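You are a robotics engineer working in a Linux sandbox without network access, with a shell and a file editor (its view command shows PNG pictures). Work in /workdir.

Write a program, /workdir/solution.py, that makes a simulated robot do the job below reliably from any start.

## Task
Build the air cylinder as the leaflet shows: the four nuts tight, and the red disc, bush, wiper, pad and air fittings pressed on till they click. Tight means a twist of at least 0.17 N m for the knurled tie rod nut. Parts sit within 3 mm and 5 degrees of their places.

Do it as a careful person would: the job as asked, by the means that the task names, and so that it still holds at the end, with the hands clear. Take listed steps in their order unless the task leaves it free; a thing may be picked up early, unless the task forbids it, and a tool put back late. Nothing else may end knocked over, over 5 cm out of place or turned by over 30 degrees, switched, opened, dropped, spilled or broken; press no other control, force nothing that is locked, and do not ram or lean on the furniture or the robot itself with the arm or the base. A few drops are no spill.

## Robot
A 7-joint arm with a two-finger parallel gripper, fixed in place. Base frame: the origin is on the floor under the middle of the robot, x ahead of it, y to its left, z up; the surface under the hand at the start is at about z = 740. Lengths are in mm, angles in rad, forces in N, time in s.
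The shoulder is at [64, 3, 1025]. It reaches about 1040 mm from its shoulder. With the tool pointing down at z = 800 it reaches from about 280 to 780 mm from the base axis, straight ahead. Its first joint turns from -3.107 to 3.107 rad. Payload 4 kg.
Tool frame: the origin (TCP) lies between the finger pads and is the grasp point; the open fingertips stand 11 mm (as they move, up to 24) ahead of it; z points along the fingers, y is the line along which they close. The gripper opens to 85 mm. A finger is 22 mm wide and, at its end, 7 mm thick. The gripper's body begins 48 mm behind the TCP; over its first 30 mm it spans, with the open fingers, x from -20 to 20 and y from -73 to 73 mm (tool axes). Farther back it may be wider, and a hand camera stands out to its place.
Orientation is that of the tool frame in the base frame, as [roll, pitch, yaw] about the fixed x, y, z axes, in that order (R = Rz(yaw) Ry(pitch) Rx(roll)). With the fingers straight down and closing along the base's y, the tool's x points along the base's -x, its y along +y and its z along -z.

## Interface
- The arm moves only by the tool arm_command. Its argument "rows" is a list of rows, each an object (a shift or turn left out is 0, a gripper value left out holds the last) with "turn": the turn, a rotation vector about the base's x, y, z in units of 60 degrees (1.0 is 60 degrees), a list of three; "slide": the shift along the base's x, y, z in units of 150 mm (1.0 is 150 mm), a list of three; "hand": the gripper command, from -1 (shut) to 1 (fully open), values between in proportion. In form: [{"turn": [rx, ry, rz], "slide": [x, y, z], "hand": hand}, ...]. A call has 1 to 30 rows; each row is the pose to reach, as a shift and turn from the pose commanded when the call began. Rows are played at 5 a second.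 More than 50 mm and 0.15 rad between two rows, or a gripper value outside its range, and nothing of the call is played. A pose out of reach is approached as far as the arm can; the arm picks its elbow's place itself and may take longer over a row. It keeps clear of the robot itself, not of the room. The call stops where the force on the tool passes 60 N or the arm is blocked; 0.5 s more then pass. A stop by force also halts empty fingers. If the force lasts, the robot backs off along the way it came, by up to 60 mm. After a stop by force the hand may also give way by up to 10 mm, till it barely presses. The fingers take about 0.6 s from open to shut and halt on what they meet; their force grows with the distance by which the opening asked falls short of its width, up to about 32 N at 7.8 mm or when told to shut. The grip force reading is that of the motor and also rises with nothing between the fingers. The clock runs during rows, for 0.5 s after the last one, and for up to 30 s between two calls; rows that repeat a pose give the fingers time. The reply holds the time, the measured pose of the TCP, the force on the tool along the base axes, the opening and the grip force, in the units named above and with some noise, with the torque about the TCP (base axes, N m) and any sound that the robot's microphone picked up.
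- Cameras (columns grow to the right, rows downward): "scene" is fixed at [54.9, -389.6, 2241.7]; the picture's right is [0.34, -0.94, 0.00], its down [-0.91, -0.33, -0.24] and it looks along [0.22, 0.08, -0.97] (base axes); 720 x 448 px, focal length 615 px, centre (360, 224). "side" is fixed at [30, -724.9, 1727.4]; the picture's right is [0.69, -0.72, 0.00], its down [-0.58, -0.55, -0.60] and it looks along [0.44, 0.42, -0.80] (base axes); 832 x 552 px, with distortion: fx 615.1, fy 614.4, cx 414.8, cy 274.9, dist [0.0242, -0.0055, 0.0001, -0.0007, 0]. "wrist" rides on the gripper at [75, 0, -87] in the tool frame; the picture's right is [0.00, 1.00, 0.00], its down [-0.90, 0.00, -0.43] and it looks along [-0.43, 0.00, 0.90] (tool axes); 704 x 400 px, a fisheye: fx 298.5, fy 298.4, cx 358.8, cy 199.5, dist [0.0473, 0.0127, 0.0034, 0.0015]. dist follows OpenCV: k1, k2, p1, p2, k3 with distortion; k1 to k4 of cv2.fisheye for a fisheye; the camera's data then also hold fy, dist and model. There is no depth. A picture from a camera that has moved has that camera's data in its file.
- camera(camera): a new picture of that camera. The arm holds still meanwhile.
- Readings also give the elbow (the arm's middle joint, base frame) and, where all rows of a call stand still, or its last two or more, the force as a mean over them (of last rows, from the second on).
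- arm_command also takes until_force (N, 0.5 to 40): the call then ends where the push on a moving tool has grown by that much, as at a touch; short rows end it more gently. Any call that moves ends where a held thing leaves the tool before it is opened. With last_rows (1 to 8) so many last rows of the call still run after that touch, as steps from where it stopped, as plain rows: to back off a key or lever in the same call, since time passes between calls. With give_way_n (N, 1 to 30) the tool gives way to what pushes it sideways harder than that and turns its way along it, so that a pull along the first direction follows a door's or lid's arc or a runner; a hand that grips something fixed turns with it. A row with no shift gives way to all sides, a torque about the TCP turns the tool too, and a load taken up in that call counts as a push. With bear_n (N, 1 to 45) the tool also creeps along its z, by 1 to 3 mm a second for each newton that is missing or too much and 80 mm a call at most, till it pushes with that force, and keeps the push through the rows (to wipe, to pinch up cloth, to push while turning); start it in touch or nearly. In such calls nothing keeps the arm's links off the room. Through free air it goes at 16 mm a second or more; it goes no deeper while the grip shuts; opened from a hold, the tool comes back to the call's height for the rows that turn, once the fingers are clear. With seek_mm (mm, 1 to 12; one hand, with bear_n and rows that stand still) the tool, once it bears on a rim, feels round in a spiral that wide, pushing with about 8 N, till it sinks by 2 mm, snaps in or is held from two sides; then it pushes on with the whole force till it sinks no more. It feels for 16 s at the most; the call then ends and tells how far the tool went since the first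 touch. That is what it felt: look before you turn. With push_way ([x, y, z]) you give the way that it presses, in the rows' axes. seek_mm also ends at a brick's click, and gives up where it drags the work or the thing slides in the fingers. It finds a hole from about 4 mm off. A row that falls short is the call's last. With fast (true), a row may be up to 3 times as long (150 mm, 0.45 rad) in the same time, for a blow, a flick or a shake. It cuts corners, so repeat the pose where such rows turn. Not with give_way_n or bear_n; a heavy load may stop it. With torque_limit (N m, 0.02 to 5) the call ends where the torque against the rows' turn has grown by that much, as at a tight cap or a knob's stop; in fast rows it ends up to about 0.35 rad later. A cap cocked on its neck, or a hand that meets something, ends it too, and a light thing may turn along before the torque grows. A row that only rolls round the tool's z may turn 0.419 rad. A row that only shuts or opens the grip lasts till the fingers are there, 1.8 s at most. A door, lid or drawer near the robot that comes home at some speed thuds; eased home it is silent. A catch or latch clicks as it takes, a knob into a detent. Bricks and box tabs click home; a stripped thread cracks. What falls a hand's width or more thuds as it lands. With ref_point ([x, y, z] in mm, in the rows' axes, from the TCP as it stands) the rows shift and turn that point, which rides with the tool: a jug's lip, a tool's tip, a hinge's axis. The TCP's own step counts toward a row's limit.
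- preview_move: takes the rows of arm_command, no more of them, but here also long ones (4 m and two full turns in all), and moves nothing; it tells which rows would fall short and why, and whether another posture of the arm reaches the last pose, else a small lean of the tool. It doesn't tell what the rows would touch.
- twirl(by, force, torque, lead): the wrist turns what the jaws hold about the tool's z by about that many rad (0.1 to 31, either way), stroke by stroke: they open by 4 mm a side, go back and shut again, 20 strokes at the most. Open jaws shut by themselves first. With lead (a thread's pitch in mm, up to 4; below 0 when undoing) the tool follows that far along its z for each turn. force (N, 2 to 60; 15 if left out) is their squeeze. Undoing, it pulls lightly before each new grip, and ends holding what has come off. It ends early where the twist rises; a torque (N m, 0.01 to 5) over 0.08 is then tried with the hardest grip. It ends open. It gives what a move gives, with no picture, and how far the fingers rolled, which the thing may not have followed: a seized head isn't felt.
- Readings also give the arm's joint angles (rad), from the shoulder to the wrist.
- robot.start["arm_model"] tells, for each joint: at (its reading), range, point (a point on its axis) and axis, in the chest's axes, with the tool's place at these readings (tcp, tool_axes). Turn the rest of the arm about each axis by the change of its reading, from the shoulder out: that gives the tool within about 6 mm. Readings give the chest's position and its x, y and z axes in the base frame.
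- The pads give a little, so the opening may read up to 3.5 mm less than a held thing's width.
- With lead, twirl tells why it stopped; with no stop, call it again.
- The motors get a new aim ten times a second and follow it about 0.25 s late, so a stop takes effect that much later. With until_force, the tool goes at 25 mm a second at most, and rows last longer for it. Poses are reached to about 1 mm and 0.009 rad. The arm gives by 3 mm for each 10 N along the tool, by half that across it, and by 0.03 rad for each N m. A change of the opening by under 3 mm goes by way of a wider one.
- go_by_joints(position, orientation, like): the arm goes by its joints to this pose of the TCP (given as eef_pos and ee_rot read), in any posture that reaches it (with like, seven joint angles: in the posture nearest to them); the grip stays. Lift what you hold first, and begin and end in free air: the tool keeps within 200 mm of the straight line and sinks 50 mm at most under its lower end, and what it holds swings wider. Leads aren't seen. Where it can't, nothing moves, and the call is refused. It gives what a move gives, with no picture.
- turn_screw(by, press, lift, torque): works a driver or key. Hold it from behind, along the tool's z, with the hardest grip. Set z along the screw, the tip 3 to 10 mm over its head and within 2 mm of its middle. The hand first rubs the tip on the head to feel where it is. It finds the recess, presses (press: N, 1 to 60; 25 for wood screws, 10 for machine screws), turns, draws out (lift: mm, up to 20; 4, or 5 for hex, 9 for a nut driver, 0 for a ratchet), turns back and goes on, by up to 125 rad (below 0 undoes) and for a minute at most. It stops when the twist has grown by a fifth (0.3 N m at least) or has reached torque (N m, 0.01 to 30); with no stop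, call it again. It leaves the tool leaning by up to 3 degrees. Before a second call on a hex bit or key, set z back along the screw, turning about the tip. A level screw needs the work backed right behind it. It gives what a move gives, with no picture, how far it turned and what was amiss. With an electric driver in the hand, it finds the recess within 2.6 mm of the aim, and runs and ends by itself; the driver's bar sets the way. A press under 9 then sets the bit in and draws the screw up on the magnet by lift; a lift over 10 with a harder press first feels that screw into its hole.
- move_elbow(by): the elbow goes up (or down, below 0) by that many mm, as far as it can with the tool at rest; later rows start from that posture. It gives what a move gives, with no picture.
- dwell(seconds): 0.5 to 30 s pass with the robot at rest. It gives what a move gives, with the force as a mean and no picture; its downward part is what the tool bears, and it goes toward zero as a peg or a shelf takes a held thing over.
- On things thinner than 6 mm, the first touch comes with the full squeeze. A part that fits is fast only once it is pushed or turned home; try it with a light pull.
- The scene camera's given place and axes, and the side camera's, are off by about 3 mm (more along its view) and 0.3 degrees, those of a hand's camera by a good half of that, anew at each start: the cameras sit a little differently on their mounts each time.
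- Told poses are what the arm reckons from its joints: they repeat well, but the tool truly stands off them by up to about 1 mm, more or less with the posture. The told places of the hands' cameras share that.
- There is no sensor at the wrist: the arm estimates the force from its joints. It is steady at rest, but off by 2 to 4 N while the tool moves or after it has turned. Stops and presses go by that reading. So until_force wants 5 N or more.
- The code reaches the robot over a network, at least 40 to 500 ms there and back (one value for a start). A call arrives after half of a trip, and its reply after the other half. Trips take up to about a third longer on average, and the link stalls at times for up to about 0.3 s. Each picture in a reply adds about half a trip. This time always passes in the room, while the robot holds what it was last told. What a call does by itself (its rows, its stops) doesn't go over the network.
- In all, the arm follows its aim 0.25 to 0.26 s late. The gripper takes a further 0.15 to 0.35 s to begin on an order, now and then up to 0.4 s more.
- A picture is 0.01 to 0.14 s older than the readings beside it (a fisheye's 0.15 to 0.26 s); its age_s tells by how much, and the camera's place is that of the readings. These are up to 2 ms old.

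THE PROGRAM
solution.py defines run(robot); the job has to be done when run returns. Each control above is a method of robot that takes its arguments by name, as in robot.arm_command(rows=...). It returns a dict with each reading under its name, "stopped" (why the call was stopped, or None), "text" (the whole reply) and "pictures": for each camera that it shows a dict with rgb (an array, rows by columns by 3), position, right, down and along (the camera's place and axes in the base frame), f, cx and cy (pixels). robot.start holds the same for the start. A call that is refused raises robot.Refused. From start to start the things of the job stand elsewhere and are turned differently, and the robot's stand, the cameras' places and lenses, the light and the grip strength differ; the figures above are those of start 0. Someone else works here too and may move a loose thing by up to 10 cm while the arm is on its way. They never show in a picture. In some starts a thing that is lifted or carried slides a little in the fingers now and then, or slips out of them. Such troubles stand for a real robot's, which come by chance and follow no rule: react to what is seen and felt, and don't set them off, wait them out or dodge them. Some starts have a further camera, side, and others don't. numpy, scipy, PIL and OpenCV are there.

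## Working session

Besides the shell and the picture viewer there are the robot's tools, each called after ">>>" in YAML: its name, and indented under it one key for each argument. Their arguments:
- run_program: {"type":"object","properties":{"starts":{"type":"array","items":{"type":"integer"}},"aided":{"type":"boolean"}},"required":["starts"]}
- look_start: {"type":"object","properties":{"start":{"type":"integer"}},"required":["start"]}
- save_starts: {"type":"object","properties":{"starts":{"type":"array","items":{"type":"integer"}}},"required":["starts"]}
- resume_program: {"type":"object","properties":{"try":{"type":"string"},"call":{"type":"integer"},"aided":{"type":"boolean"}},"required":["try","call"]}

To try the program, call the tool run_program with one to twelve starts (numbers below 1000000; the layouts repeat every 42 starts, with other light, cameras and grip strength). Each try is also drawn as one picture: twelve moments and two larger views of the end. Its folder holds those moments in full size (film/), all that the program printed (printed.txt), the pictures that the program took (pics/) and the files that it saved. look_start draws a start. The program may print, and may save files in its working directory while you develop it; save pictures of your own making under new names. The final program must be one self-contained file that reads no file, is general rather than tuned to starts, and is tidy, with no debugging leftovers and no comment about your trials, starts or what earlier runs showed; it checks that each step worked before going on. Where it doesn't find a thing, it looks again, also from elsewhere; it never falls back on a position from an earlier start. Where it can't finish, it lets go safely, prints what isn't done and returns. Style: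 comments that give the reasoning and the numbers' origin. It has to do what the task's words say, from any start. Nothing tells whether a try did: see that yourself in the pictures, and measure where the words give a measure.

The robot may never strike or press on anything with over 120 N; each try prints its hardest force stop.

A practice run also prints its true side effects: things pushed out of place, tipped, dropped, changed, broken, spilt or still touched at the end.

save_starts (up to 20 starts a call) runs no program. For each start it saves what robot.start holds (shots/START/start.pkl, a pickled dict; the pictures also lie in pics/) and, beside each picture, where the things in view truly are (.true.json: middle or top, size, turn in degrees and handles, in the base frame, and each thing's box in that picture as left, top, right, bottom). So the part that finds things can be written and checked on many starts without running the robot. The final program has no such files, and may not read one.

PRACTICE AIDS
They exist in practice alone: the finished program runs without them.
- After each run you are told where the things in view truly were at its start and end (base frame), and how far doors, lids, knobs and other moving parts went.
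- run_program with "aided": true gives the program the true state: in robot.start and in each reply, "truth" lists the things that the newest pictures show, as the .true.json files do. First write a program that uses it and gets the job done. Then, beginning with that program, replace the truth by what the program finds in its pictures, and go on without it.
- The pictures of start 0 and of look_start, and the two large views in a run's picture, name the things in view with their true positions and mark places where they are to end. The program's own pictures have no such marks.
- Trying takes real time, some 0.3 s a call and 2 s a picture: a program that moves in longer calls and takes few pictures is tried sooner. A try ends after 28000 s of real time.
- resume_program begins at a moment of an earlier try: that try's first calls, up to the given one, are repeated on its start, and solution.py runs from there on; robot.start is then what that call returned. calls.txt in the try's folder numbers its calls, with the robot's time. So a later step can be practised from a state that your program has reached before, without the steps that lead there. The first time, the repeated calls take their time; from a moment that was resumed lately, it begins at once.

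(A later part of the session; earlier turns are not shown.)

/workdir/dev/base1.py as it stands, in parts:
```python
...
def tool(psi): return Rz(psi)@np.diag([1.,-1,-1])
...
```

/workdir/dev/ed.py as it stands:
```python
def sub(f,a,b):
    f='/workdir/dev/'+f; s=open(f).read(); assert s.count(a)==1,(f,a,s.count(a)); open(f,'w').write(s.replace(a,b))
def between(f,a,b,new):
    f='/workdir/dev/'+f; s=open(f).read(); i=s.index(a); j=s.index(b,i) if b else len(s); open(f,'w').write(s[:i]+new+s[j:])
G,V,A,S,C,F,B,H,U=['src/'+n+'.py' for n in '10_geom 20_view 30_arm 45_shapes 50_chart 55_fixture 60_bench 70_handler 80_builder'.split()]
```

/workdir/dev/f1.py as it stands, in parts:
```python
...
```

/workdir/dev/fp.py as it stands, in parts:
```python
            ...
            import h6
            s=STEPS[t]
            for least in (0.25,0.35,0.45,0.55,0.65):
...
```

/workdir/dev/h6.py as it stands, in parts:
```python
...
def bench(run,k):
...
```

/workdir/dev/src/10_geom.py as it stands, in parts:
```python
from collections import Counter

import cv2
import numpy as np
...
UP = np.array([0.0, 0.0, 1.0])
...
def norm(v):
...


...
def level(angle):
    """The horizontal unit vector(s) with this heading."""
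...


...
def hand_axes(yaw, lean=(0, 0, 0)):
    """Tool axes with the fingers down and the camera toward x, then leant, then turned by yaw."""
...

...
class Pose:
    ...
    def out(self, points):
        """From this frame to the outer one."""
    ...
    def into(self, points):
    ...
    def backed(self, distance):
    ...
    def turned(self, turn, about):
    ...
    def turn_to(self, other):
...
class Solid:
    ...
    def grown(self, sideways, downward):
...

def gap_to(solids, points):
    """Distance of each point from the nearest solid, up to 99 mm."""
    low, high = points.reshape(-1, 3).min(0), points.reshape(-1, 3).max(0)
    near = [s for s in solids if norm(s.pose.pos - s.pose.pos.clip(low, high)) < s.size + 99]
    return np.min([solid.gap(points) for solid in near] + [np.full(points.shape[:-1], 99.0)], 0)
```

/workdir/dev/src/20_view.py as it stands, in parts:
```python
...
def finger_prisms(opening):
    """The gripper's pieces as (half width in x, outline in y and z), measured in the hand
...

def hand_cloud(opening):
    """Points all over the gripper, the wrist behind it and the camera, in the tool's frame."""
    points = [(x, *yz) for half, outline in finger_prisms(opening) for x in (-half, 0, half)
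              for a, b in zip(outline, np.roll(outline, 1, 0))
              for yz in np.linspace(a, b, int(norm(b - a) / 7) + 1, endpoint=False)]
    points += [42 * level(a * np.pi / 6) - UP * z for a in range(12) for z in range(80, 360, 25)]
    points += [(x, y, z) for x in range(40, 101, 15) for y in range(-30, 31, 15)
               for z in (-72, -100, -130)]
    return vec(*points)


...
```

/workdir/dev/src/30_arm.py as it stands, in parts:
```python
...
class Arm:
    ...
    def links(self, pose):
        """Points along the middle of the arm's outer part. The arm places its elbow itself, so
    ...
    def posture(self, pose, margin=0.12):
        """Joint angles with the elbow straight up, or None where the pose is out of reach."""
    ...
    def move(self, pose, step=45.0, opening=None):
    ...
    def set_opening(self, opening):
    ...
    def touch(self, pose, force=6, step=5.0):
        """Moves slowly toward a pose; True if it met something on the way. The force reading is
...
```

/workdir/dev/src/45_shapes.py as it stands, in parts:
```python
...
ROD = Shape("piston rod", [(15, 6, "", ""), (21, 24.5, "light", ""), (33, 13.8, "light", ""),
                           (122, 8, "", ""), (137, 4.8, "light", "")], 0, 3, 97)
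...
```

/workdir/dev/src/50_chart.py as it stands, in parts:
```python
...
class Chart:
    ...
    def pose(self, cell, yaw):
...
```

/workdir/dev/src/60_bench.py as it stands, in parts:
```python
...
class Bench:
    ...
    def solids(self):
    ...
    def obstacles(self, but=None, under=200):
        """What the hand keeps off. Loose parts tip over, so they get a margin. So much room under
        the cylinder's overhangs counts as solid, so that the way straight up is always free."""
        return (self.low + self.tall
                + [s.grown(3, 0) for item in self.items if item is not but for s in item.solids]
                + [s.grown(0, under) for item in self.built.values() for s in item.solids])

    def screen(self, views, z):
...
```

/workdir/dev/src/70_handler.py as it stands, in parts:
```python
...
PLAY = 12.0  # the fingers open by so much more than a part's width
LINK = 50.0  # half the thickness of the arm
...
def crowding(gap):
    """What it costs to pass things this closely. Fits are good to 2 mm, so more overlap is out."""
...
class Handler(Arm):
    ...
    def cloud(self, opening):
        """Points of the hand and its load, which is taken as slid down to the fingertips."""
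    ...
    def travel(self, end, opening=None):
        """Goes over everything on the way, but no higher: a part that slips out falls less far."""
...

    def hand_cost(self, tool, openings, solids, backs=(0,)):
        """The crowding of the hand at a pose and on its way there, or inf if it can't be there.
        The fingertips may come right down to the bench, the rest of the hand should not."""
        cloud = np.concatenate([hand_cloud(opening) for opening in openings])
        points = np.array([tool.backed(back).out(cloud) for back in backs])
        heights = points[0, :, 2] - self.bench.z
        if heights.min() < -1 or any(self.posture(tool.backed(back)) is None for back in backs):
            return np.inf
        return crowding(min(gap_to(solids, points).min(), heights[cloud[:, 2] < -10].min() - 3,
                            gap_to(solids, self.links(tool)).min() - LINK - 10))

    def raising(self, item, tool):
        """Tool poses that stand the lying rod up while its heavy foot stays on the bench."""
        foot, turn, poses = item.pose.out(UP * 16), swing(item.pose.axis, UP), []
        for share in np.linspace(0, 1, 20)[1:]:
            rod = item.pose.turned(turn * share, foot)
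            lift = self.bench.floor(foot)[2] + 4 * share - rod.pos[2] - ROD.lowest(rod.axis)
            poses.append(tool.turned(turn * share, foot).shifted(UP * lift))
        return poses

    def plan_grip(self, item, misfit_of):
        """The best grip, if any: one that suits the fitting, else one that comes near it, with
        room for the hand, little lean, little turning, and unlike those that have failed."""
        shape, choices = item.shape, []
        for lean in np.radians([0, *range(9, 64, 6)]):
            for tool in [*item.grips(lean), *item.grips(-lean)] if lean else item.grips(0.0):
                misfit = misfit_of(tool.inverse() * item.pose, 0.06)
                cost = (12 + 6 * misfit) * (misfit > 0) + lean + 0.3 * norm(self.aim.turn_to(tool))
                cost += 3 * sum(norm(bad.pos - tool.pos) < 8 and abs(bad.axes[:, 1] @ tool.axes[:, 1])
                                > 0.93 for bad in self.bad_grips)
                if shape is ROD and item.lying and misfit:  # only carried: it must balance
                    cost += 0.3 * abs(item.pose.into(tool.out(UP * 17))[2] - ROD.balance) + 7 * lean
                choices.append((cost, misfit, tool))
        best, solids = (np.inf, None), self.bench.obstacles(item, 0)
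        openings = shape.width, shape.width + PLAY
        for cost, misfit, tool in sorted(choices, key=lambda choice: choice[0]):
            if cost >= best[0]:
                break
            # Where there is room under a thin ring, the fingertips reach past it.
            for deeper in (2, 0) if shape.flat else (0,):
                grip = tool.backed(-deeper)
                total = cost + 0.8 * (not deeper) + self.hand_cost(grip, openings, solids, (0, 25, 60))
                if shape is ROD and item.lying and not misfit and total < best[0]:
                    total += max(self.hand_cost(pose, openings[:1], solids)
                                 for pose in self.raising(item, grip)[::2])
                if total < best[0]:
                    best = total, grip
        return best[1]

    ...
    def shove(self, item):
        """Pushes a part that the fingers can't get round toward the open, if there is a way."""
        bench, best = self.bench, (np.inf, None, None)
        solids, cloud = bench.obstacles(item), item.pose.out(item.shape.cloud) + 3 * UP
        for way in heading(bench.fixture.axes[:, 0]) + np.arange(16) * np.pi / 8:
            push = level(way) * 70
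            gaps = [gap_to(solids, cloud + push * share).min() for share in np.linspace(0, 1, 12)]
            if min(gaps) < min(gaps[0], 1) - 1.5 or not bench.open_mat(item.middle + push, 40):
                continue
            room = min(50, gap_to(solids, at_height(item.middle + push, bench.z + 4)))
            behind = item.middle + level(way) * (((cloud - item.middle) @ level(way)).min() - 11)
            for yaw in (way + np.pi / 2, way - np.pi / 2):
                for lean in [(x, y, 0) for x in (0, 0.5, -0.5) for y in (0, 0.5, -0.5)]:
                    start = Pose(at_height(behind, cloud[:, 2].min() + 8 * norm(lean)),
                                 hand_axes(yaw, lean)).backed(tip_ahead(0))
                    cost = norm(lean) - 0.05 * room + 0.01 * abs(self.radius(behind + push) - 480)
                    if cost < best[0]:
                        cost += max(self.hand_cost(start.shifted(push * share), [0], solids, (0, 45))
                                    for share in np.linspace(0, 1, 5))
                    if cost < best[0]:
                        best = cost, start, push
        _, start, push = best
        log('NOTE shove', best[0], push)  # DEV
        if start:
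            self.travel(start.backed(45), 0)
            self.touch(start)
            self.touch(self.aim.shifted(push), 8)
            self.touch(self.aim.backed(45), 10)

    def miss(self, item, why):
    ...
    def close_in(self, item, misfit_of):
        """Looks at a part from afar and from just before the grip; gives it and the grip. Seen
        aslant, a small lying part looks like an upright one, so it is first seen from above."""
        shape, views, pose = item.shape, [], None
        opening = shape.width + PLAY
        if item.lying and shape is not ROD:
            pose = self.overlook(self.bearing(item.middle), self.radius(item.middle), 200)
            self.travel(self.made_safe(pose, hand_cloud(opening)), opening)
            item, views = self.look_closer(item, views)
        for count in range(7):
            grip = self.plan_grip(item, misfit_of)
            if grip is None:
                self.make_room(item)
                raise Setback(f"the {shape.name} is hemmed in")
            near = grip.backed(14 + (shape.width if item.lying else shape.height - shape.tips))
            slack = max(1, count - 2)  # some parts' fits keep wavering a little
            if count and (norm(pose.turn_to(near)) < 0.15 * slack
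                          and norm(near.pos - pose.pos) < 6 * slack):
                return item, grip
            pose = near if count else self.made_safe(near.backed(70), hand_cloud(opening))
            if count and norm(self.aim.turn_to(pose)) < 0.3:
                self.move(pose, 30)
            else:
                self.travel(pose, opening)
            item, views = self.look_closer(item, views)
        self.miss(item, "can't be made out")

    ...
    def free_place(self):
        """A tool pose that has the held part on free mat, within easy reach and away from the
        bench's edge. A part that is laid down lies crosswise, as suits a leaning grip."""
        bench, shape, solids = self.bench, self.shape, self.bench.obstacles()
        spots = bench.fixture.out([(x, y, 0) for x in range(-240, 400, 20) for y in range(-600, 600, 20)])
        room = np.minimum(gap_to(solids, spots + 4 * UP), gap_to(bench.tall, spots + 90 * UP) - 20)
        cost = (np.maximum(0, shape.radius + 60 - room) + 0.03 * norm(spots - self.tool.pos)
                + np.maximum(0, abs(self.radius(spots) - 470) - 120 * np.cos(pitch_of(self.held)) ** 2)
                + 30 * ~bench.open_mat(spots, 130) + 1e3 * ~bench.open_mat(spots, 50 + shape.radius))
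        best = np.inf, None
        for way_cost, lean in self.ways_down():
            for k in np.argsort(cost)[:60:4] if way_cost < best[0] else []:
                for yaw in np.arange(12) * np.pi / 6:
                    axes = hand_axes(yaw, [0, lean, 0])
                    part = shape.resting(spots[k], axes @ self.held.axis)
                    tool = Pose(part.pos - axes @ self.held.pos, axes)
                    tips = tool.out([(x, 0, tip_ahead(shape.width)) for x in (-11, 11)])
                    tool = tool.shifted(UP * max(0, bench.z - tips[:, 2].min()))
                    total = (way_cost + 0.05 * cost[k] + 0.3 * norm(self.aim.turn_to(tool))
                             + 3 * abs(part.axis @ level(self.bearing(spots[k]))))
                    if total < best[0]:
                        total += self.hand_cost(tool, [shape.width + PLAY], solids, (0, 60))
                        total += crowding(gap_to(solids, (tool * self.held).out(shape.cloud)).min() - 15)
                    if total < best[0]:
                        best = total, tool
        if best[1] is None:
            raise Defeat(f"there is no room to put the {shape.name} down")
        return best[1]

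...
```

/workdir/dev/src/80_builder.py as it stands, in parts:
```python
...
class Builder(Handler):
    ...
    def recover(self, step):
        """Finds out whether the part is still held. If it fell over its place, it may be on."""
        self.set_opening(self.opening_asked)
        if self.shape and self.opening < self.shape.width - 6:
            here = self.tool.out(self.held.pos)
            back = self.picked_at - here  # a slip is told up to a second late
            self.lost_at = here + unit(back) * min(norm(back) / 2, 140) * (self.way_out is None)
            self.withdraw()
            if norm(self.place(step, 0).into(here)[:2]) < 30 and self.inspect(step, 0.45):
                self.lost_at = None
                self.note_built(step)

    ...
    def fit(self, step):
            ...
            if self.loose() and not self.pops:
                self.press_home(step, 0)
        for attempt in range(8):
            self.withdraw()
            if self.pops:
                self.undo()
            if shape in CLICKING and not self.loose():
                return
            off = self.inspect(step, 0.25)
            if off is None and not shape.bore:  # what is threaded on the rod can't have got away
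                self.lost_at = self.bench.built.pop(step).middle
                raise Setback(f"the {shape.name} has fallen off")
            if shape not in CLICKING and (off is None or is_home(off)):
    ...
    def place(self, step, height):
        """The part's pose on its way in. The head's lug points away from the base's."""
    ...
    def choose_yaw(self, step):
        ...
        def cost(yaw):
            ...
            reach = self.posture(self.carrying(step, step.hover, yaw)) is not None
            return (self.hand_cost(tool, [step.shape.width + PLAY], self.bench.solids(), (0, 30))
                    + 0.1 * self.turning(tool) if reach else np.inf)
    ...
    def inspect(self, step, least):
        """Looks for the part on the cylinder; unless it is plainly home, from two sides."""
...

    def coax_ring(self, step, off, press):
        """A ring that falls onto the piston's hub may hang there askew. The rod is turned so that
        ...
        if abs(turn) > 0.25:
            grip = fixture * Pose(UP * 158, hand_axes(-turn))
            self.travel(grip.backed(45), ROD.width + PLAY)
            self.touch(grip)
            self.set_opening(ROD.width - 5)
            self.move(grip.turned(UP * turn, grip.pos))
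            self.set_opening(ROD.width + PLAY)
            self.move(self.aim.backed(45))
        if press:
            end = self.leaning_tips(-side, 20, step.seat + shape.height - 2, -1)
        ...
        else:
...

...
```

```bash
cd /workdir/dev && sed -i 's/s=STEPS\[t\]/s=(INSIDE+NUTS+OUTSIDE)[t]/' fp.py && python fp.py 2>&1 | grep -v "^  seen" | tail -30; echo; for p in "piston seal" "sensor ring" "cushion ring" "cylinder barrel" "tie rod nut" "rod bush" "rod wiper ring" "pressure pad" "air fitting" "retaining disc" "barrel seal"; do echo -n "$p: "; grep -h "  seen $p" ../runs/0{38,39,40,41}_start*/log.txt | awk '{print $NF}' | sort -n | tr '\n' ' ' | cut -c1-150; echo; done
```

```text
(2, 3, 'sensor ring') [0.25, 0.25, 0.25, 0.25, 0.25, 0.25, 0.25, 0.25, 0.25, 0.25, 0.25, 0.25, 0.25]
(2, 4, 'retaining disc') [0.25, 0.25, 0.25, 0.25, 0.25, 0.25, 0.25, 0.25, 0.25, 0.25, 0.25, 0.25, 0.25]
(2, 5, 'cushion ring') [0.25, 0.25, 0.25, 0.25, 0.25, 0.25, 0.25, 0.25, 0.25, 0.25, 0.25, 0.25, 0.25]
(3, 4, 'retaining disc') [0.25, 0.25, 0.25, 0.25, 0.25, 0.25, 0.25, 0.25, 0.25, 0.25, 0.25, 0.25, 0.25]
(3, 5, 'cushion ring') [0.25, 0.25, 0.25, 0.25, 0.25, 0.25, 0.25, 0.25, 0.25, 0.25, 0.25, 0.25, 0.25]
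(3, 6, 'cylinder barrel') [0.25, 0.25, 0.25, 0.25, 0.25, 0.25, 0.35, 0.35, 0.25, 0.35, 0.25, 0.25, 0.25]
(5, 6, 'cylinder barrel') [0.25, 0.25, 0.25, 0.25, 0.25, 0.25, 0.25, 0.25, 0.25, 0.25, 0.25, 0.25, 0.25]
(6, 7, 'cylinder head') [0.25, 0.25, 0.25, 0.25, 0.25, 0.25, 0.25, 0.25, 0.25, 0.25, 0.25, 0.25, 0.25]
(8, 9, 'tie rod nut') [0.25, 0.25, 0.25, 0.25, 0.25, 0.25, 0.25, 0.25, 0.25, 0.25, 0.25, 0.25, 0.25]
(8, 10, 'tie rod nut') [0.25, 0.25, 0.25, 0.25, 0.25, 0.25, 0.25, 0.25, 0.25, 0.25, 0.25, 0.25, 0.25]
(8, 11, 'tie rod nut') [0.25, 0.25, 0.25, 0.25, 0.25, 0.25, 0.25, 0.25, 0.25, 0.25, 0.25, 0.25, 0.25]
(8, 12, 'rod bush') [0.35, 0.25, 0.25, 0.25, 0.35, 0.25, 0.25, 0.25, 0.25, 0.25, 0.25, 0.25, 0.25]
(8, 14, 'pressure pad') [0.25, 0.35, 0.25, 0.25, 0.25, 0.25, 0.25, 0.35, 0.25, 0.25, 0.25, 0.25, 0.25]
(11, 12, 'rod bush') [0.25, 0.25, 0.25, 0.25, 0.25, 0.25, 0.25, 0.25, 0.25, 0.25, 0.25, 0.25, 0.25]
(11, 13, 'rod wiper ring') [0.25, 0.25, 0.25, 0.25, 0.25, 0.25, 0.25, 0.25, 0.25, 0.25, 0.25, 0.25, 0.25]
(11, 14, 'pressure pad') [0.25, 0.25, 0.25, 0.25, 0.25, 0.25, 0.25, 0.25, 0.25, 0.25, 0.25, 0.25, 0.25]
(11, 15, 'air fitting') [0.25, 0.25, 0.25, 0.25, 0.25, 0.25, 0.25, 0.25, 0.25, 0.25, 0.25, 0.25, 0.25]
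(11, 16, 'air fitting') [0.25, 0.25, 0.25, 0.25, 0.25, 0.25, 0.25, 0.25, 0.25, 0.25, 0.25, 0.25, 0.25]

piston seal: 0.00 0.00 0.00 0.02 0.02 0.03 0.73 0.74 0.77 0.78 0.78 0.79 0.79 0.80 0.80 0.80 0.81 0.81 0.81 0.81 0.82 0.82 0.82 0.83 0.83 0.83 0.83 0.83 0.83 0.83 

sensor ring: 0.51 0.53 0.54 0.56 0.57 0.57 0.58 0.59 0.59 0.60 0.60 0.60 0.61 0.61 0.61 0.61 0.62 0.62 0.63 0.63 0.63 0.63 0.63 0.64 0.64 0.66 0.66 0.67 0.68 0.69 

cushion ring: 0.00 0.00 0.00 0.01 0.79 0.79 0.80 0.80 0.80 0.80 0.80 0.80 0.83 0.84 0.84 0.86 0.86 0.86 0.87 0.87 0.87 0.88 0.88 0.88 0.88 0.89 0.89 0.89 0.89 0.89 

cylinder barrel: 0.13 0.17 0.69 0.70 0.72 0.73 0.74 0.74 0.75 0.75 0.75 0.76 0.76 0.76 0.76 0.76 0.77 0.79 0.79 0.79 0.79 0.79 0.81 0.81 0.81 0.82 0.83 0.83 0.84 0.85 

tie rod nut: 0.01 0.01 0.02 0.02 0.03 0.04 0.04 0.05 0.05 0.07 0.08 0.09 0.10 0.15 0.58 0.59 0.60 0.61 0.61 0.62 0.62 0.63 0.63 0.63 0.64 0.64 0.64 0.65 0.65 0.66 

rod bush: 0.13 0.13 0.13 0.14 

rod wiper ring: 0.00 0.04 0.56 0.58 0.58 0.59 0.59 0.60 0.64 0.65 0.74 0.74 0.75 0.75 0.76 0.76 0.76 0.76 0.76 0.76 0.76 0.76 0.76 0.76 0.76 0.76 0.76 0.77 0.77 0.77 

pressure pad: 0.12 0.16 0.19 0.20 0.57 0.59 0.60 0.60 0.60 0.60 0.60 0.60 0.60 0.60 0.61 0.61 0.61 0.61 0.61 0.61 0.62 0.62 0.62 0.62 0.62 0.62 0.62 0.62 0.63 0.63 

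air fitting: 0.00 0.00 0.02 0.06 0.85 0.87 0.88 0.88 0.88 0.88 0.88 0.89 0.89 0.89 0.89 0.89 0.89 0.90 0.90 0.90 0.90 0.90 0.90 0.90 0.90 0.90 0.91 0.91 0.91 0.91 

retaining disc: 0.00 0.00 0.11 0.12 

barrel seal: 0.11 0.12 0.13 0.13 0.65 0.67 
```

```bash
cd /workdir/dev && python - <<'E'
from ed import *
sub(U,'''            if norm(self.place(step, 0).into(here)[:2]) < 30 and self.inspect(step, 0.45):
                self.lost_at = None
''','''            over = norm(self.place(step, 0).into(here)[:2]) < 30
            if over and (self.turn_rod(0) if step.shape is ROD else self.inspect(step, 0.45)):
                self.lost_at = None
''')
sub(U,'''            off = self.inspect(step, 0.25)
            if off is None and not shape.bore:  # what is threaded on the rod can't have got away
''','''            # What is threaded on the rod can't have got away, so a poor likeness will do for it.
            off = self.inspect(step, 0.25 if shape.bore else 0.45)
            if off is None and not shape.bore:
''')
sub(U,'''            grip = fixture * Pose(UP * 158, hand_axes(-turn))
            self.travel(grip.backed(45), ROD.width + PLAY)
            self.touch(grip)
            self.set_opening(ROD.width - 5)
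            self.move(grip.turned(UP * turn, grip.pos))
            self.set_opening(ROD.width + PLAY)
            self.move(self.aim.backed(45))
''','''            self.turn_rod(turn)
''')
sub(U,'''    def coax_ring(self''','''    def turn_rod(self, turn):
        """Turns the rod by its end, and tells whether it was there. Among the tie rods, touch is
        surer than sight for that."""
        grip = self.bench.fixture * Pose(UP * 158, hand_axes(-turn))
        self.travel(grip.backed(45), ROD.width + PLAY)
        there = not self.touch(grip)
        if there:
            self.set_opening(ROD.width - 8)
            there = self.opening > ROD.width - 5
            self.move(grip.turned(UP * turn, grip.pos))
            self.set_opening(ROD.width + PLAY)
        self.move(self.aim.backed(45))
        return there

    def coax_ring(self''')
E
./lf 041_start27 'JOB 5' 'JOB 6' | cut -c1-170 | head -70
```

```text
JOB 5 fit cushion ring after call 185 real 299
 #186 14 [217.0, 512.2, 852.4] y1.56 l-0.00 -0.01 o 46.4 0.0 t 321.4 
 TRUTH [217.0, 512.0, 743.0] fix [-94.4 258.6] foot 0.0 tilt 0 yaw -69.0
 recheck cushion ring 1 [217.53 511.82 742.72] moved [ 0.48 -0.11 0. ] tilt 0.0 s 0.86 False
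 #188 4 [217.6, 511.9, 782.7] y1.57 l-0.00 -0.00 o 46.4 0.1 t 324.1 
 TRUTH [217.0, 512.0, 743.0] fix [-94.4 258.6] foot 0.0 tilt 0 yaw -69.0
 recheck cushion ring 2 [217.22 511.7 742.72] moved [-0.3 -0.13 0. ] tilt 0.0 s 0.86 False
 #190 4 until=6 [217.0, 511.1, 763.3] y1.57 l-0.00 -0.00 o 46.4 0.1 t 326.9 
 #191 2 [216.6, 511.9, 763.4] y1.57 l-0.00 -0.00 o 33.7 31.3 t 328.3 
HELD cushion ring [-0.2 -0. 23.68] pitch -0.000
 #192 4 [217.1, 511.7, 793.9] y1.57 l-0.00 -0.00 o 33.7 31.3 t 329.6 
 #193 13 [466.4, 396.0, 937.1] y2.35 l0.00 0.00 o 42.3 0.1 t 333.2 ['heard: thud']
DROP cushion ring [ -5. 35. 174.]
SETBACK dropped on purpose
 #194 2 [466.4, 396.1, 937.1] y2.35 l0.00 0.00 o 20.4 0.1 t 334.6 
 #195 2 [466.4, 396.1, 937.1] y2.35 l0.00 0.00 o 44.4 0.0 t 335.9 
 TRUTH [427.0, 419.0, 775.0] fix [-11.6 44.3] foot 32.0 tilt 180 yaw -1.0
 seen cushion ring 1 [-0.04 -0.26 21.78] tilt 0.1 s 0.00
 #197 14 [466.2, 395.8, 954.9] y0.78 l0.00 -0.00 o 70.4 0.1 t 339.6 
 TRUTH [427.0, 419.0, 775.0] fix [-11.6 44.3] foot 32.0 tilt 180 yaw -1.0
 seen cushion ring 2 [ 0.13 -0.2 25.67] tilt 0.1 s 0.01
 #199 18 [422.8, 326.3, 948.9] y2.37 l-0.01 -0.44 o 85.2 0.1 t 344.1 
 TRUTH [427.0, 419.0, 775.0] fix [-11.6 44.3] foot 32.0 tilt 180 yaw -1.0
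 #201 7 [422.9, 487.7, 949.1] y2.55 l-0.00 -0.45 o 85.2 0.0 t 346.5 
 TRUTH [427.0, 419.0, 775.0] fix [-11.6 44.3] foot 32.0 tilt 180 yaw -1.0
 #203 6 [279.6, 435.4, 949.7] y2.73 l-0.01 -0.45 o 85.2 0.1 t 348.4 
 TRUTH [427.0, 419.0, 775.0] fix [-11.6 44.3] foot 32.0 tilt 180 yaw -1.0
 find cushion ring 
 find cushion ring 1.14/0.78@427,418,35,0
 #205 7 [427.6, 418.2, 919.0] y2.88 l0.00 -0.00 o 46.4 0.1 t 352.2 
 TRUTH [427.0, 419.0, 775.0] fix [-11.6 44.3] foot 32.0 tilt 180 yaw -1.0
 recheck cushion ring 1 [427.36 418.45 774.72] moved [0.07 0.12 0. ] tilt 0.0 s 0.90 False
 #207 5 [425.9, 416.0, 887.6] y2.88 l0.03 0.01 o 49.1 0.6 t 355.0 stopped in row 4: the force on the tool passed its limit at 67 N (the readings are from after the stop) 
SETBACK the arm did not get through (stopped in row 4: the force on the tool passed its limit at 67 N (the readings are from after the stop))
 #208 2 [428.0, 415.1, 890.8] y2.87 l0.03 0.02 o 47.3 1.5 t 356.3 
 #209 3 [429.3, 417.6, 918.1] y2.88 l0.00 -0.00 o 46.1 0.1 t 358.6 
 TRUTH [427.0, 419.0, 775.0] fix [-11.6 44.3] foot 32.0 tilt 180 yaw -1.0
 recheck cushion ring 1 [427.69 418.28 774.72] moved [ 0.33 -0.17 0. ] tilt 0.0 s 0.88 False
 #211 5 [427.2, 414.6, 888.2] y2.87 l0.02 0.01 o 54.4 0.1 t 361.7 stopped in row 4: the force on the tool passed its limit at 65 N (the readings are from after the stop) 
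SETBACK the arm did not get through (stopped in row 4: the force on the tool passed its limit at 65 N (the readings are from after the stop))
 #212 2 [428.9, 412.9, 889.9] y2.87 l0.02 0.01 o 47.9 2.4 t 363.0 
 #213 3 [429.3, 416.9, 916.6] y2.88 l0.00 0.01 o 46.1 0.0 t 365.2 
 TRUTH [427.0, 419.0, 775.0] fix [-11.6 44.3] foot 32.0 tilt 180 yaw -1.0
 recheck cushion ring 1 [428.7 418.81 774.72] moved [1.01 0.54 0. ] tilt 0.0 s 0.86 False
 #215 17 [415.3, 440.9, 807.1] y2.09 l-0.00 0.89 o 46.1 0.1 t 389.5 
 TRUTH [427.0, 419.0, 775.0] fix [-11.6 44.3] foot 32.0 tilt 180 yaw -1.0
 recheck cushion ring 2 [428.72 418.79 774.72] moved [ 0.01 -0.02 0. ] tilt 0.0 s 0.74 False
 #217 4 until=6 [423.3, 428.2, 795.6] y2.09 l-0.00 0.89 o 46.1 0.2 t 409.3 
 #218 2 [423.2, 428.3, 795.6] y2.09 l-0.00 0.89 o 34.0 30.6 t 410.7 
HELD cushion ring [11.54 -0. 23.62] pitch 0.886
 #219 4 [411.4, 447.8, 814.2] y2.09 l-0.00 0.89 o 34.0 30.4 t 412.1 
 #220 9 [163.8, 525.8, 804.0] y2.62 l0.00 0.66 o 34.0 31.3 t 419.2 
 #221 9 until=6 [163.8, 527.5, 765.0] y2.62 l0.00 0.67 o 34.0 30.9 t 421.5 
 #222 2 [163.9, 527.5, 764.9] y2.62 l0.00 0.66 o 44.4 0.1 t 423.3 
 #223 2 [153.8, 532.6, 778.5] y2.62 l0.00 0.66 o 44.4 0.1 t 424.3 
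 #224 7 [168.9, 524.6, 852.8] y2.62 l-0.01 0.00 o 45.6 0.1 t 426.9 
 TRUTH [168.0, 525.0, 743.0] fix [-119.8 302.4] foot 0.0 tilt 180 yaw 26.0
 recheck cushion ring 1 [168.72 523.92 742.72] moved [-0.39 -0.48 0. ] tilt 0.0 s 0.87 False
 #226 4 [168.6, 524.0, 782.5] y2.62 l0.01 -0.00 o 45.6 0.1 t 429.0 
 TRUTH [168.0, 525.0, 743.0] fix [-119.8 302.4] foot 0.0 tilt 180 yaw 26.0
 recheck cushion ring 2 [168.54 523.95 742.72] moved [-0.18 0.03 0. ] tilt 0.0 s 0.85 False
 #228 4 until=6 [168.5, 523.8, 763.4] y2.62 l0.00 -0.00 o 45.6 0.0 t 431.3 
 #229 2 [168.6, 523.9, 763.8] y2.62 l0.00 -0.00 o 34.0 30.3 t 432.6 
HELD cushion ring [ 0.03 0. 24.08] pitch -0.002
 #230 4 [168.5, 523.3, 793.5] y2.62 l0.00 -0.00 o 34.0 30.6 t 434.0 
 #231 13 [466.9, 395.7, 937.7] y2.35 l-0.00 0.00 o 34.0 30.6 t 437.6 
 TRUTH [466.0, 397.0, 917.0] fix [0.4 1.2] foot 174.0 tilt 180 yaw 10.0
 hold cushion ring | [ 0.5 -0.1 -0.2] -0.00 s=0.95 | [ 0.3 -0.1 -0. ] -0.00 s=0.82 | [ 1.7 -0.1 -2. ] 0.02 s=0.65 
 #233 2 [466.8, 394.9, 934.6] y2.35 l-0.00 -0.00 o 34.0 30.5 t 438.8 
 #234 4 until=6 [466.9, 395.7, 916.0] y2.35 l0.00 -0.00 o 34.0 30.8 t 440.2 
```

```bash
cd /workdir/dev && python - <<'E'
from ed import *
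sub(G,'from collections import Counter\n','from collections import Counter\nfrom functools import lru_cache\n')
sub(V,'''def hand_cloud(opening):
    """Points all over the gripper, the wrist behind it and the camera, in the tool's frame."""
    points = [(x, *yz) for half, outline in finger_prisms(opening) for x in (-half, 0, half)
''','''@lru_cache(16)
def hand_cloud(opening):
    """Points all over the gripper (7 mm apart), the wrist and the camera, in the tool's frame."""
    points = [(x, *yz) for half, outline in finger_prisms(opening)
              for x in np.linspace(-half, half, int(half / 3.6) + 2)
''')
sub(V,'''    points += [42 * level(a * np.pi / 6) - UP * z for a in range(12) for z in range(80, 360, 25)]
''','''    points += [42 * level(a * np.pi / 6) - UP * z for a in range(12) for z in range(105, 360, 25)]
    points += [r * level(a * np.pi / 12) - UP * 80 for a in range(24) for r in (26, 34, 42)]
''')
sub(B,'''        """What the hand keeps off. Loose parts tip over, so they get a margin. So much room under
        the cylinder's overhangs counts as solid, so that the way straight up is always free."""
        return (self.low + self.tall
                + [s.grown(3, 0) for item in self.items if item is not but for s in item.solids]
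                + [s.grown(0, under) for item in self.built.values() for s in item.solids])
''','''        """What the hand keeps off. Loose parts tip over, and tie rods would pass between the
        points of its cloud, so both get a margin. So much room under the cylinder's overhangs
        counts as solid, so that the way straight up is always free."""
        loose = [solid for item in self.items if item is not but for solid in item.solids]
        return (self.low + [solid.grown(3, 0) for solid in loose + self.tall]
                + [solid.grown(0, under) for item in self.built.values() for solid in item.solids])
''')
between(H,'''        points = np.array([tool.backed(back).out(cloud) for back in backs])''','''    def raising''','''        heights = tool.out(cloud)[:, 2] - self.bench.z
        if heights.min() < -1 or any(self.posture(tool.backed(b)) is None for b in (0, back)):
            return np.inf
        gap = min(heights[cloud[:, 2] < -10].min() - 3,
                  gap_to(solids, self.links(tool)).min() - LINK - 10)
        for distance in range(0, back + 1, 10):
            if crowding(gap) < np.inf:
                gap = min(gap, gap_to(solids, tool.backed(distance).out(cloud), 8).min())
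        return crowding(gap)

''')
sub(H,'def hand_cost(self, tool, openings, solids, backs=(0,)):','def hand_cost(self, tool, openings, solids, back=0):')
sub(H,'''"""The crowding of the hand at a pose and on its way there, or inf if it can't be there.
        The fingertips''','''"""The crowding of the hand on its way to a pose from so far back; inf if it can't be.
        The fingertips''')
sub(H,'openings, solids, (0, 25, 60))','openings, solids, 60)')
sub(H,'[0], solids, (0, 45))','[0], solids, 45)')
sub(H,'solids, (0, 60))','solids, 60)')
sub(U,'self.bench.solids(), (0, 30))','self.bench.solids(), 30)')
between(G,'def gap_to(','','''def gap_to(solids, points, most=99.0):
    """Distance of each point from the nearest solid, as far as it is of interest."""
    low, high = points.reshape(-1, 3).min(0), points.reshape(-1, 3).max(0)
    near = [s for s in solids if norm(s.pose.pos - s.pose.pos.clip(low, high)) < s.size + most]
    return np.min([solid.gap(points) for solid in near] + [np.full(points.shape[:-1], most)], 0)


''')
sub(H,'''            if count and norm(self.aim.turn_to(pose)) < 0.3:
                self.move(pose, 30)
            else:
                self.travel(pose, opening)
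''','''            if not count or norm(self.aim.turn_to(pose)) > 0.3:
                self.travel(pose, opening)
            elif self.touch(pose, 10):
                self.bad_grips.append(grip)
                self.move(self.aim.backed(30), 15)
                self.miss(item, "could not be got at")
''')
E
./lf 041_start30 'JOB 11' 'JOB 12' | cut -c1-150 | grep -v "^ #.* [0-9]* \[.*o 85" | sed -n 12,75p
```

```text
 #456 4 [396.0, -367.7, 783.5] y-2.62 l-0.00 -0.99 o 36.4 0.1 t 1129.3 
 TRUTH [352.0, -395.0, 752.0] fix [-157.6 -345.9] foot 0.0 tilt 90 yaw -59.0
 recheck tie rod nut 3 [ 351.24 -394.03 751.67] moved [-0.15 0.07 0. ] tilt 90.0 s 0.83 False
 #458 8 until=6 [368.5, -383.6, 763.4] y-2.61 l0.01 -0.99 o 36.4 0.0 t 1133.1 
 #459 2 [368.4, -383.6, 763.3] y-2.61 l0.01 -0.99 o 24.1 32.0 t 1134.9 
HELD tie rod nut [ 7.39 -0. 32.64] pitch 0.578
 #460 3 [390.1, -370.7, 779.4] y-2.61 l0.01 -0.99 o 24.1 32.1 t 1136.4 
 #461 15 [539.6, -254.8, 806.6] y-2.62 l-0.00 0.58 o 24.1 32.0 t 1141.1 
 #462 9 until=6 [540.1, -255.0, 772.0] y-2.62 l-0.00 0.58 o 24.1 32.4 t 1144.0 stopped in row 9: FORCE 
 #463 2 [540.1, -255.0, 772.0] y-2.62 l-0.00 0.58 o 34.1 0.0 t 1145.9 
 #464 2 [528.8, -261.9, 791.4] y-2.62 l0.00 0.58 o 34.1 0.2 t 1147.3 
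 #465 22 [444.7, -214.2, 1029.8] y-0.51 l-0.00 -0.00 o 34.1 0.0 t 1152.9 
 #466 go_by_joints [444.4, -214.6, 1030.1] y-0.51 l0.00 -0.01 o 34.1 0.1 t 1168.2 
 #467 7 [550.3, -249.5, 869.5] y-0.52 l-0.00 0.01 o 36.0 0.0 t 1171.1 
 TRUTH [550.0, -250.0, 751.0] fix [ 40.2 -200.7] foot 0.0 tilt 0 yaw 30.0
 recheck tie rod nut 1 [ 550.31 -249.84 750.95] moved [ 0.14 -0.67 -0. ] tilt 0.0 s 0.85 False
 #469 4 [550.1, -249.3, 800.9] y-0.52 l-0.01 0.00 o 36.0 0.0 t 1174.0 
 TRUTH [550.0, -250.0, 751.0] fix [ 40.2 -200.7] foot 0.0 tilt 0 yaw 30.0
 recheck tie rod nut 2 [ 550.46 -249.98 750.95] moved [ 0.15 -0.15 -0. ] tilt 0.0 s 0.91 False
 #471 5 until=6 [550.2, -249.6, 778.2] y-0.52 l0.00 -0.00 o 36.0 0.0 t 1177.3 
 #472 2 [550.4, -249.7, 778.6] y-0.52 l0.00 -0.00 o 24.1 31.9 t 1179.1 
HELD tie rod nut [ 0.07 0. 38.95] pitch -0.003
 #473 3 [549.5, -249.9, 808.3] y-0.52 l0.00 -0.00 o 24.1 31.8 t 1180.7 
 #474 11 [480.3, -19.1, 941.0] y-0.00 l-0.00 -0.00 o 32.0 0.2 t 1184.4 
DROP tie rod nut [ 1. -27. 186.]
SETBACK dropped on purpose
 #475 2 [480.4, -19.3, 941.1] y-0.00 l-0.00 -0.00 o 10.0 0.0 t 1186.3 
 #476 2 [480.4, -19.3, 941.1] y-0.00 l-0.00 -0.00 o 34.1 0.0 t 1188.1 
 TRUTH [540.0, -20.0, 870.0] fix [29.9 29.3] foot 118.0 tilt 0 yaw -152.0
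 seen tie rod nut 1 [ 0.02 -0.03 16.05] tilt 0.0 s 0.01
 #478 14 [480.1, -19.7, 955.2] y-1.57 l0.00 -0.00 o 69.9 0.0 t 1192.7 
 TRUTH [540.0, -20.0, 870.0] fix [29.9 29.3] foot 118.0 tilt 0 yaw -152.0
 seen tie rod nut 2 [-0.01 -0.01 -0.54] tilt 0.1 s 0.02
 #480 25 [418.2, -227.6, 949.0] y1.08 l0.00 -0.44 o 84.8 0.0 t 1199.7 
 TRUTH [517.0, -112.0, 870.0] fix [ 7. -62.7] foot 113.0 tilt 90 yaw -37.0
 #482 7 [573.5, -180.8, 949.5] y1.29 l0.00 -0.44 o 84.8 0.0 t 1202.9 
 TRUTH [517.0, -112.0, 870.0] fix [ 7. -62.7] foot 113.0 tilt 90 yaw -37.0
 #484 6 [480.5, -60.9, 948.8] y1.49 l-0.00 -0.44 o 84.8 0.1 t 1205.8 
 TRUTH [480.0, -80.0, 870.0] fix [-30. -30.8] foot 118.0 tilt 0 yaw -63.0
 find tie rod nut 0.55/0.39@516,-111,129,0 0.53/0.34@519,-111,129,90 0.43/0.42@484,10,31,24
 find tie rod nut 0.60/0.32@536,19,22,90 0.59/0.53@488,21,18,78 0.53/0.50@532,20,26,78
 find tie rod nut 0.52/0.53@488,20,26,78 0.52/0.31@537,20,22,90 0.44/0.51@534,22,14,78
 #486 22 [-24.9, -513.9, 989.4] y-0.10 l-0.00 -0.45 o 84.8 0.0 t 1225.3 
 TRUTH [480.0, -80.0, 870.0] fix [-30. -30.8] foot 118.0 tilt 0 yaw -63.0
 #488 6 [120.9, -517.3, 989.0] y0.17 l0.00 -0.44 o 84.8 0.1 t 1228.2 
 TRUTH [480.0, -80.0, 870.0] fix [-30. -30.8] foot 118.0 tilt 0 yaw -63.0
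 #490 6 [261.3, -480.6, 989.5] y0.45 l0.00 -0.45 o 84.8 0.1 t 1231.2 
 TRUTH [517.0, -112.0, 870.0] fix [ 7. -62.7] foot 113.0 tilt 90 yaw -37.0
 #492 6 [385.3, -406.4, 989.2] y0.73 l-0.01 -0.44 o 84.8 0.1 t 1234.1 
 TRUTH [517.0, -112.0, 870.0] fix [ 7. -62.7] foot 113.0 tilt 90 yaw -37.0
 #494 5 [485.4, -300.9, 989.1] y1.01 l0.00 -0.45 o 84.8 0.0 t 1236.9 
 TRUTH [517.0, -112.0, 870.0] fix [ 7. -62.7] foot 113.0 tilt 90 yaw -37.0
 #496 6 [551.4, -172.3, 989.0] y1.29 l0.00 -0.45 o 84.8 0.1 t 1240.0 
 TRUTH [517.0, -112.0, 870.0] fix [ 7. -62.7] foot 113.0 tilt 90 yaw -37.0
 #498 6 [579.9, -29.9, 988.7] y1.57 l-0.00 -0.44 o 84.8 0.0 t 1242.9 
 TRUTH [540.0, -20.0, 870.0] fix [29.9 29.3] foot 118.0 tilt 0 yaw -152.0
 #500 6 [568.3, 113.8, 989.0] y1.85 l0.00 -0.45 o 84.8 0.1 t 1246.0 
 TRUTH [540.0, -20.0, 870.0] fix [29.9 29.3] foot 118.0 tilt 0 yaw -152.0
 #502 6 [517.0, 249.4, 989.2] y2.13 l0.00 -0.45 o 84.8 0.1 t 1248.8 
 TRUTH [540.0, -20.0, 870.0] fix [29.9 29.3] foot 118.0 tilt 0 yaw -152.0
 #504 5 [429.9, 365.7, 989.2] y2.41 l0.00 -0.45 o 84.8 0.0 t 1251.5 
 TRUTH [540.0, -20.0, 870.0] fix [29.9 29.3] foot 118.0 tilt 0 yaw -152.0
 #506 5 [314.9, 453.7, 989.4] y2.68 l0.00 -0.44 o 84.8 0.0 t 1254.4 
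 TRUTH [540.0, -20.0, 870.0] fix [29.9 29.3] foot 118.0 tilt 0 yaw -152.0
```

```bash
cd /workdir/dev && cat > lc <<'E'
#!/bin/bash
# compact log section: ./lc RUN 'from' 'to'
./lf "$1" "$2" "$3" | awk '/TRUTH/{t=$0;next} /recheck|hold|seen/{print t; print; next} /until=|SETBACK|HELD|DROP|find|NOTE|JOB|GIVEUP|heard|stopped/{print}' | sed 's/moved \[[^]]*\]//; s/stopped in row/stop/; s/tie rod nut/nut/' | cut -c1-130
E
chmod +x lc; ./lc 041_start27 'JOB 10' 'JOB 11' | sed -n 7,60p
```

```text
 find nut 0.43/0.25@422,453,43,1 0.33/0.17@422,451,44,90 0.31/0.23@528,353,12,94
 find nut 0.45/0.50@448,340,21,89 0.40/0.39@412,414,22,89 0.35/0.25@523,345,21,0
 find nut 0.64/0.67@510,271,17,49 0.59/0.51@510,275,11,0 0.47/0.52@447,341,21,89
 find pressure pad 1.29/0.91@178,722,11,0
 find rod bush 1.26/0.85@528,166,12,0
 find rod wiper ring 1.18/0.83@164,623,9,27
 find nut 1.10/0.76@207,559,12,90 0.94/0.74@208,559,12,91 0.84/0.55@209,559,11,0 0.72/0.64@510,275,12,90
 find air fitting 1.32/0.93@338,332,14,0 1.29/0.90@498,212,14,0
 TRUTH [511.0, 275.0, 752.0] fix [ -54. -116.9] foot -4.0 tilt 90 yaw 108.0
 recheck nut 1 [510.48 274.93 751.72]  tilt 90.0 s 0.56 False
 find nut 0.51/0.53@515,273,20,49 0.40/0.30@513,269,11,90 0.38/0.30@510,274,11,0
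NOTE shove -1.0153434878782297 [-49.51 -49.49 0. ]
 #567 10 until=6 [528.6, 291.8, 766.5] y-0.79 l0.00 0.00 o 0.0 23.6 t 1135.2 
 #568 15 until=8 [478.9, 242.4, 767.1] y-0.79 l0.00 0.00 o 0.0 23.0 t 1138.9 
 #569 10 until=10 [478.3, 242.2, 810.9] y-0.79 l0.00 -0.00 o 0.0 22.7 t 1142.2 
SETBACK the nut can't be reached
 find nut 0.46/0.29@405,377,21,0 0.35/0.19@407,374,22,90 0.28/0.13@505,325,11,87
 find nut 0.56/0.31@521,415,22,89 0.55/0.40@529,406,21,0 0.47/0.48@379,404,22,90
 find nut 1.13/0.77@460,223,11,89 0.96/0.68@460,222,11,0 0.53/0.44@518,418,21,0
 TRUTH [462.0, 223.0, 752.0] fix [-125.4 -119. ] foot -3.0 tilt 90 yaw 126.0
 recheck nut 1 [461.62 222.84 751.72]  tilt 90.0 s 0.80 False
 find nut 1.21/0.79@461,222,12,89 0.95/0.54@462,221,11,0 0.33/0.20@434,343,21,0
 TRUTH [462.0, 223.0, 752.0] fix [-125.4 -119. ] foot -3.0 tilt 90 yaw 126.0
 recheck nut 2 [461.31 223.34 751.73]  tilt 90.0 s 0.83 False
 TRUTH [462.0, 223.0, 752.0] fix [-125.4 -119. ] foot -3.0 tilt 90 yaw 126.0
 recheck nut 3 [461.29 223.41 751.74]  tilt 90.0 s 0.81 False
 #586 8 until=6 [452.0, 216.9, 767.6] y-2.52 l0.00 0.47 o 36.4 0.0 t 1187.7 
HELD nut [-13.06 -0. 24.45] pitch -1.100
 #590 9 until=6 [284.2, 431.6, 765.7] y-0.53 l-0.00 -1.00 o 23.1 30.9 t 1200.6 stop 9: FORCE 
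 TRUTH [296.0, 425.0, 751.0] fix [-100. 141.2] foot 0.0 tilt 0 yaw -135.0
 recheck nut 1 [295.28 424.75 751.02]  tilt 0.0 s 0.92 False
 TRUTH [296.0, 425.0, 751.0] fix [-100. 141.2] foot 0.0 tilt 0 yaw -135.0
 recheck nut 2 [295.42 424.77 751.02]  tilt 0.0 s 0.94 False
 #599 5 until=6 [295.1, 424.6, 778.5] y1.04 l-0.00 -0.00 o 36.4 0.1 t 1218.4 
HELD nut [ 0.13 -0. 38.88] pitch -0.002
DROP nut [ 15. -1. 186.]
SETBACK dropped on purpose
 #603 2 [508.9, 395.1, 918.2] y0.79 l0.00 0.00 o 9.2 0.1 t 1226.0 ['heard: thud, thud']
 TRUTH [467.0, 354.0, 870.0] fix [-29.2 -29.9] foot 118.0 tilt 0 yaw -110.0
 seen nut 1 [-0.02 -0.03 9.46] tilt 0.1 s 0.05
 TRUTH [467.0, 438.0, 870.0] fix [30.1 29.5] foot 118.0 tilt 0 yaw 7.0
 seen nut 2 [-0.27 0.07 10.6 ] tilt 0.3 s 0.04
 find nut 0.49/0.29@480,336,21,90 0.41/0.18@477,332,21,0 0.41/0.26@481,338,14,89
 find nut 0.51/0.33@473,461,21,89 0.47/0.50@539,394,31,42 0.46/0.30@447,449,22,89
 find nut 0.91/0.70@209,556,18,91 0.65/0.34@219,557,11,0 0.56/0.39@543,391,21,0
 find pressure pad 1.29/0.91@178,722,12,0
 find rod bush 1.13/0.78@528,166,11,0
 find rod wiper ring 1.16/0.82@164,623,9,28
 find nut 1.07/0.73@207,560,12,89 0.92/0.71@208,559,14,132 0.86/0.55@208,559,11,0 0.63/0.47@207,562,11,179
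 find air fitting 1.31/0.92@338,332,14,0 1.19/0.84@498,212,14,0
 find nut 0.64/0.36@478,459,21,90 0.49/0.29@382,415,22,90 0.46/0.41@479,457,33,28
 find nut 0.41/0.27@522,347,21,0 0.39/0.47@491,446,30,19 0.32/0.49@441,346,22,90
 find nut 0.63/0.51@530,355,21,90 0.47/0.34@527,352,21,0 0.39/0.41@451,451,21,90
 find pressure pad 1.23/0.91@178,722,12,0
```

```bash
cd /workdir/dev && grep -n "could not be got" ../runs/041_start27/log.txt | head -5; ./lc 041_start27 'JOB 9' 'JOB 10' | sed -n 7,40p; grep -c "could not be got" ../runs/0{38,39,40,41}_start*/log.txt | grep -v ":0"
```

```text
1137:SETBACK the tie rod nut could not be got between the fingers
1165:SETBACK the tie rod nut could not be got between the fingers
1193:SETBACK the tie rod nut could not be got between the fingers
1221:SETBACK the tie rod nut could not be got between the fingers
HELD nut [-0.45 -0. 38.28] pitch -0.000
DROP nut [ -46. -106. 126.]
SETBACK dropped on purpose
 TRUTH [467.0, 438.0, 870.0] fix [30.1 29.5] foot 118.0 tilt 0 yaw 8.0
 seen nut 1 [-0. -0.01 11.98] tilt 0.1 s 0.01
 TRUTH [467.0, 438.0, 870.0] fix [30.1 29.5] foot 118.0 tilt 0 yaw 8.0
 seen nut 2 [ 0.03 -0.15 19.9 ] tilt 0.1 s 0.09
 find nut 0.74/0.46@507,274,11,89 0.67/0.43@510,273,11,0 0.63/0.50@509,271,14,44
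 TRUTH [511.0, 275.0, 752.0] fix [ -54. -116.9] foot -4.0 tilt 90 yaw 108.0
 recheck nut 1 [512.56 269.56 751.72]  tilt 90.0 s 0.29 True
 find nut 0.72/0.55@514,272,22,45 0.66/0.36@512,269,11,89 0.59/0.31@510,274,11,0
 TRUTH [511.0, 275.0, 752.0] fix [ -54. -116.9] foot -4.0 tilt 90 yaw 108.0
 recheck nut 2 [515.4 272.63 752.75]  tilt 46.5 s 0.35 True
 find nut 0.48/0.34@503,346,15,44 0.48/0.26@504,339,22,90 0.45/0.24@533,373,21,90
SETBACK the nut is not where it was
 find nut 0.36/0.20@443,493,11,90 0.31/0.15@440,481,21,0 0.29/0.11@476,286,11,0
 find nut 0.58/0.31@525,409,21,89 0.46/0.37@405,412,16,160 0.45/0.35@380,400,22,89
 find nut 0.49/0.29@398,419,22,89 0.43/0.47@515,422,21,179 0.42/0.36@509,273,12,89
 find pressure pad 1.26/0.88@178,722,12,0
 find rod bush 1.28/0.89@528,165,11,0
 find rod wiper ring 1.14/0.80@164,623,9,28
 find nut 1.06/0.72@207,560,12,89 0.89/0.68@207,559,13,133 0.87/0.57@455,613,11,90 0.87/0.56@208,558,11,0 0.69/0.54@208,561,11,179
 find air fitting 1.24/0.86@338,332,14,0 1.23/0.82@497,212,14,0
 find nut 0.37/0.17@480,459,21,90 0.36/0.20@527,408,22,89 0.35/0.20@483,453,21,0
 find nut 0.49/0.34@516,421,22,89 0.33/0.47@412,414,28,165 0.31/0.11@445,443,22,90
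 find nut 0.56/0.60@510,270,22,49 0.55/0.49@509,276,11,0 0.50/0.41@514,271,11,90
 find pressure pad 1.23/0.91@178,722,12,0
 find rod bush 1.20/0.80@528,166,12,0
 find rod wiper ring 1.10/0.78@164,622,9,27
 find nut 1.15/0.89@454,612,11,0 1.14/0.89@454,612,11,0 1.13/0.83@454,611,12,90 0.72/0.49@208,556,11,0 0.39/0.38@508,273,11,0
 find air fitting 1.32/0.92@338,332,14,0 1.25/0.87@497,212,14,0
 find pressure pad 1.27/0.89@177,724,12,0
 find rod bush 1.18/0.79@528,165,12,0
 find rod wiper ring 1.11/0.77@164,624,9,28
../runs/038_start14/log.txt:1
../runs/039_start17/log.txt:1
../runs/039_start9/log.txt:1
../runs/040_start20/log.txt:1
../runs/040_start25/log.txt:1
../runs/041_start27/log.txt:4
../runs/041_start28/log.txt:1
../runs/041_start30/log.txt:4
../runs/041_start5/log.txt:10
```

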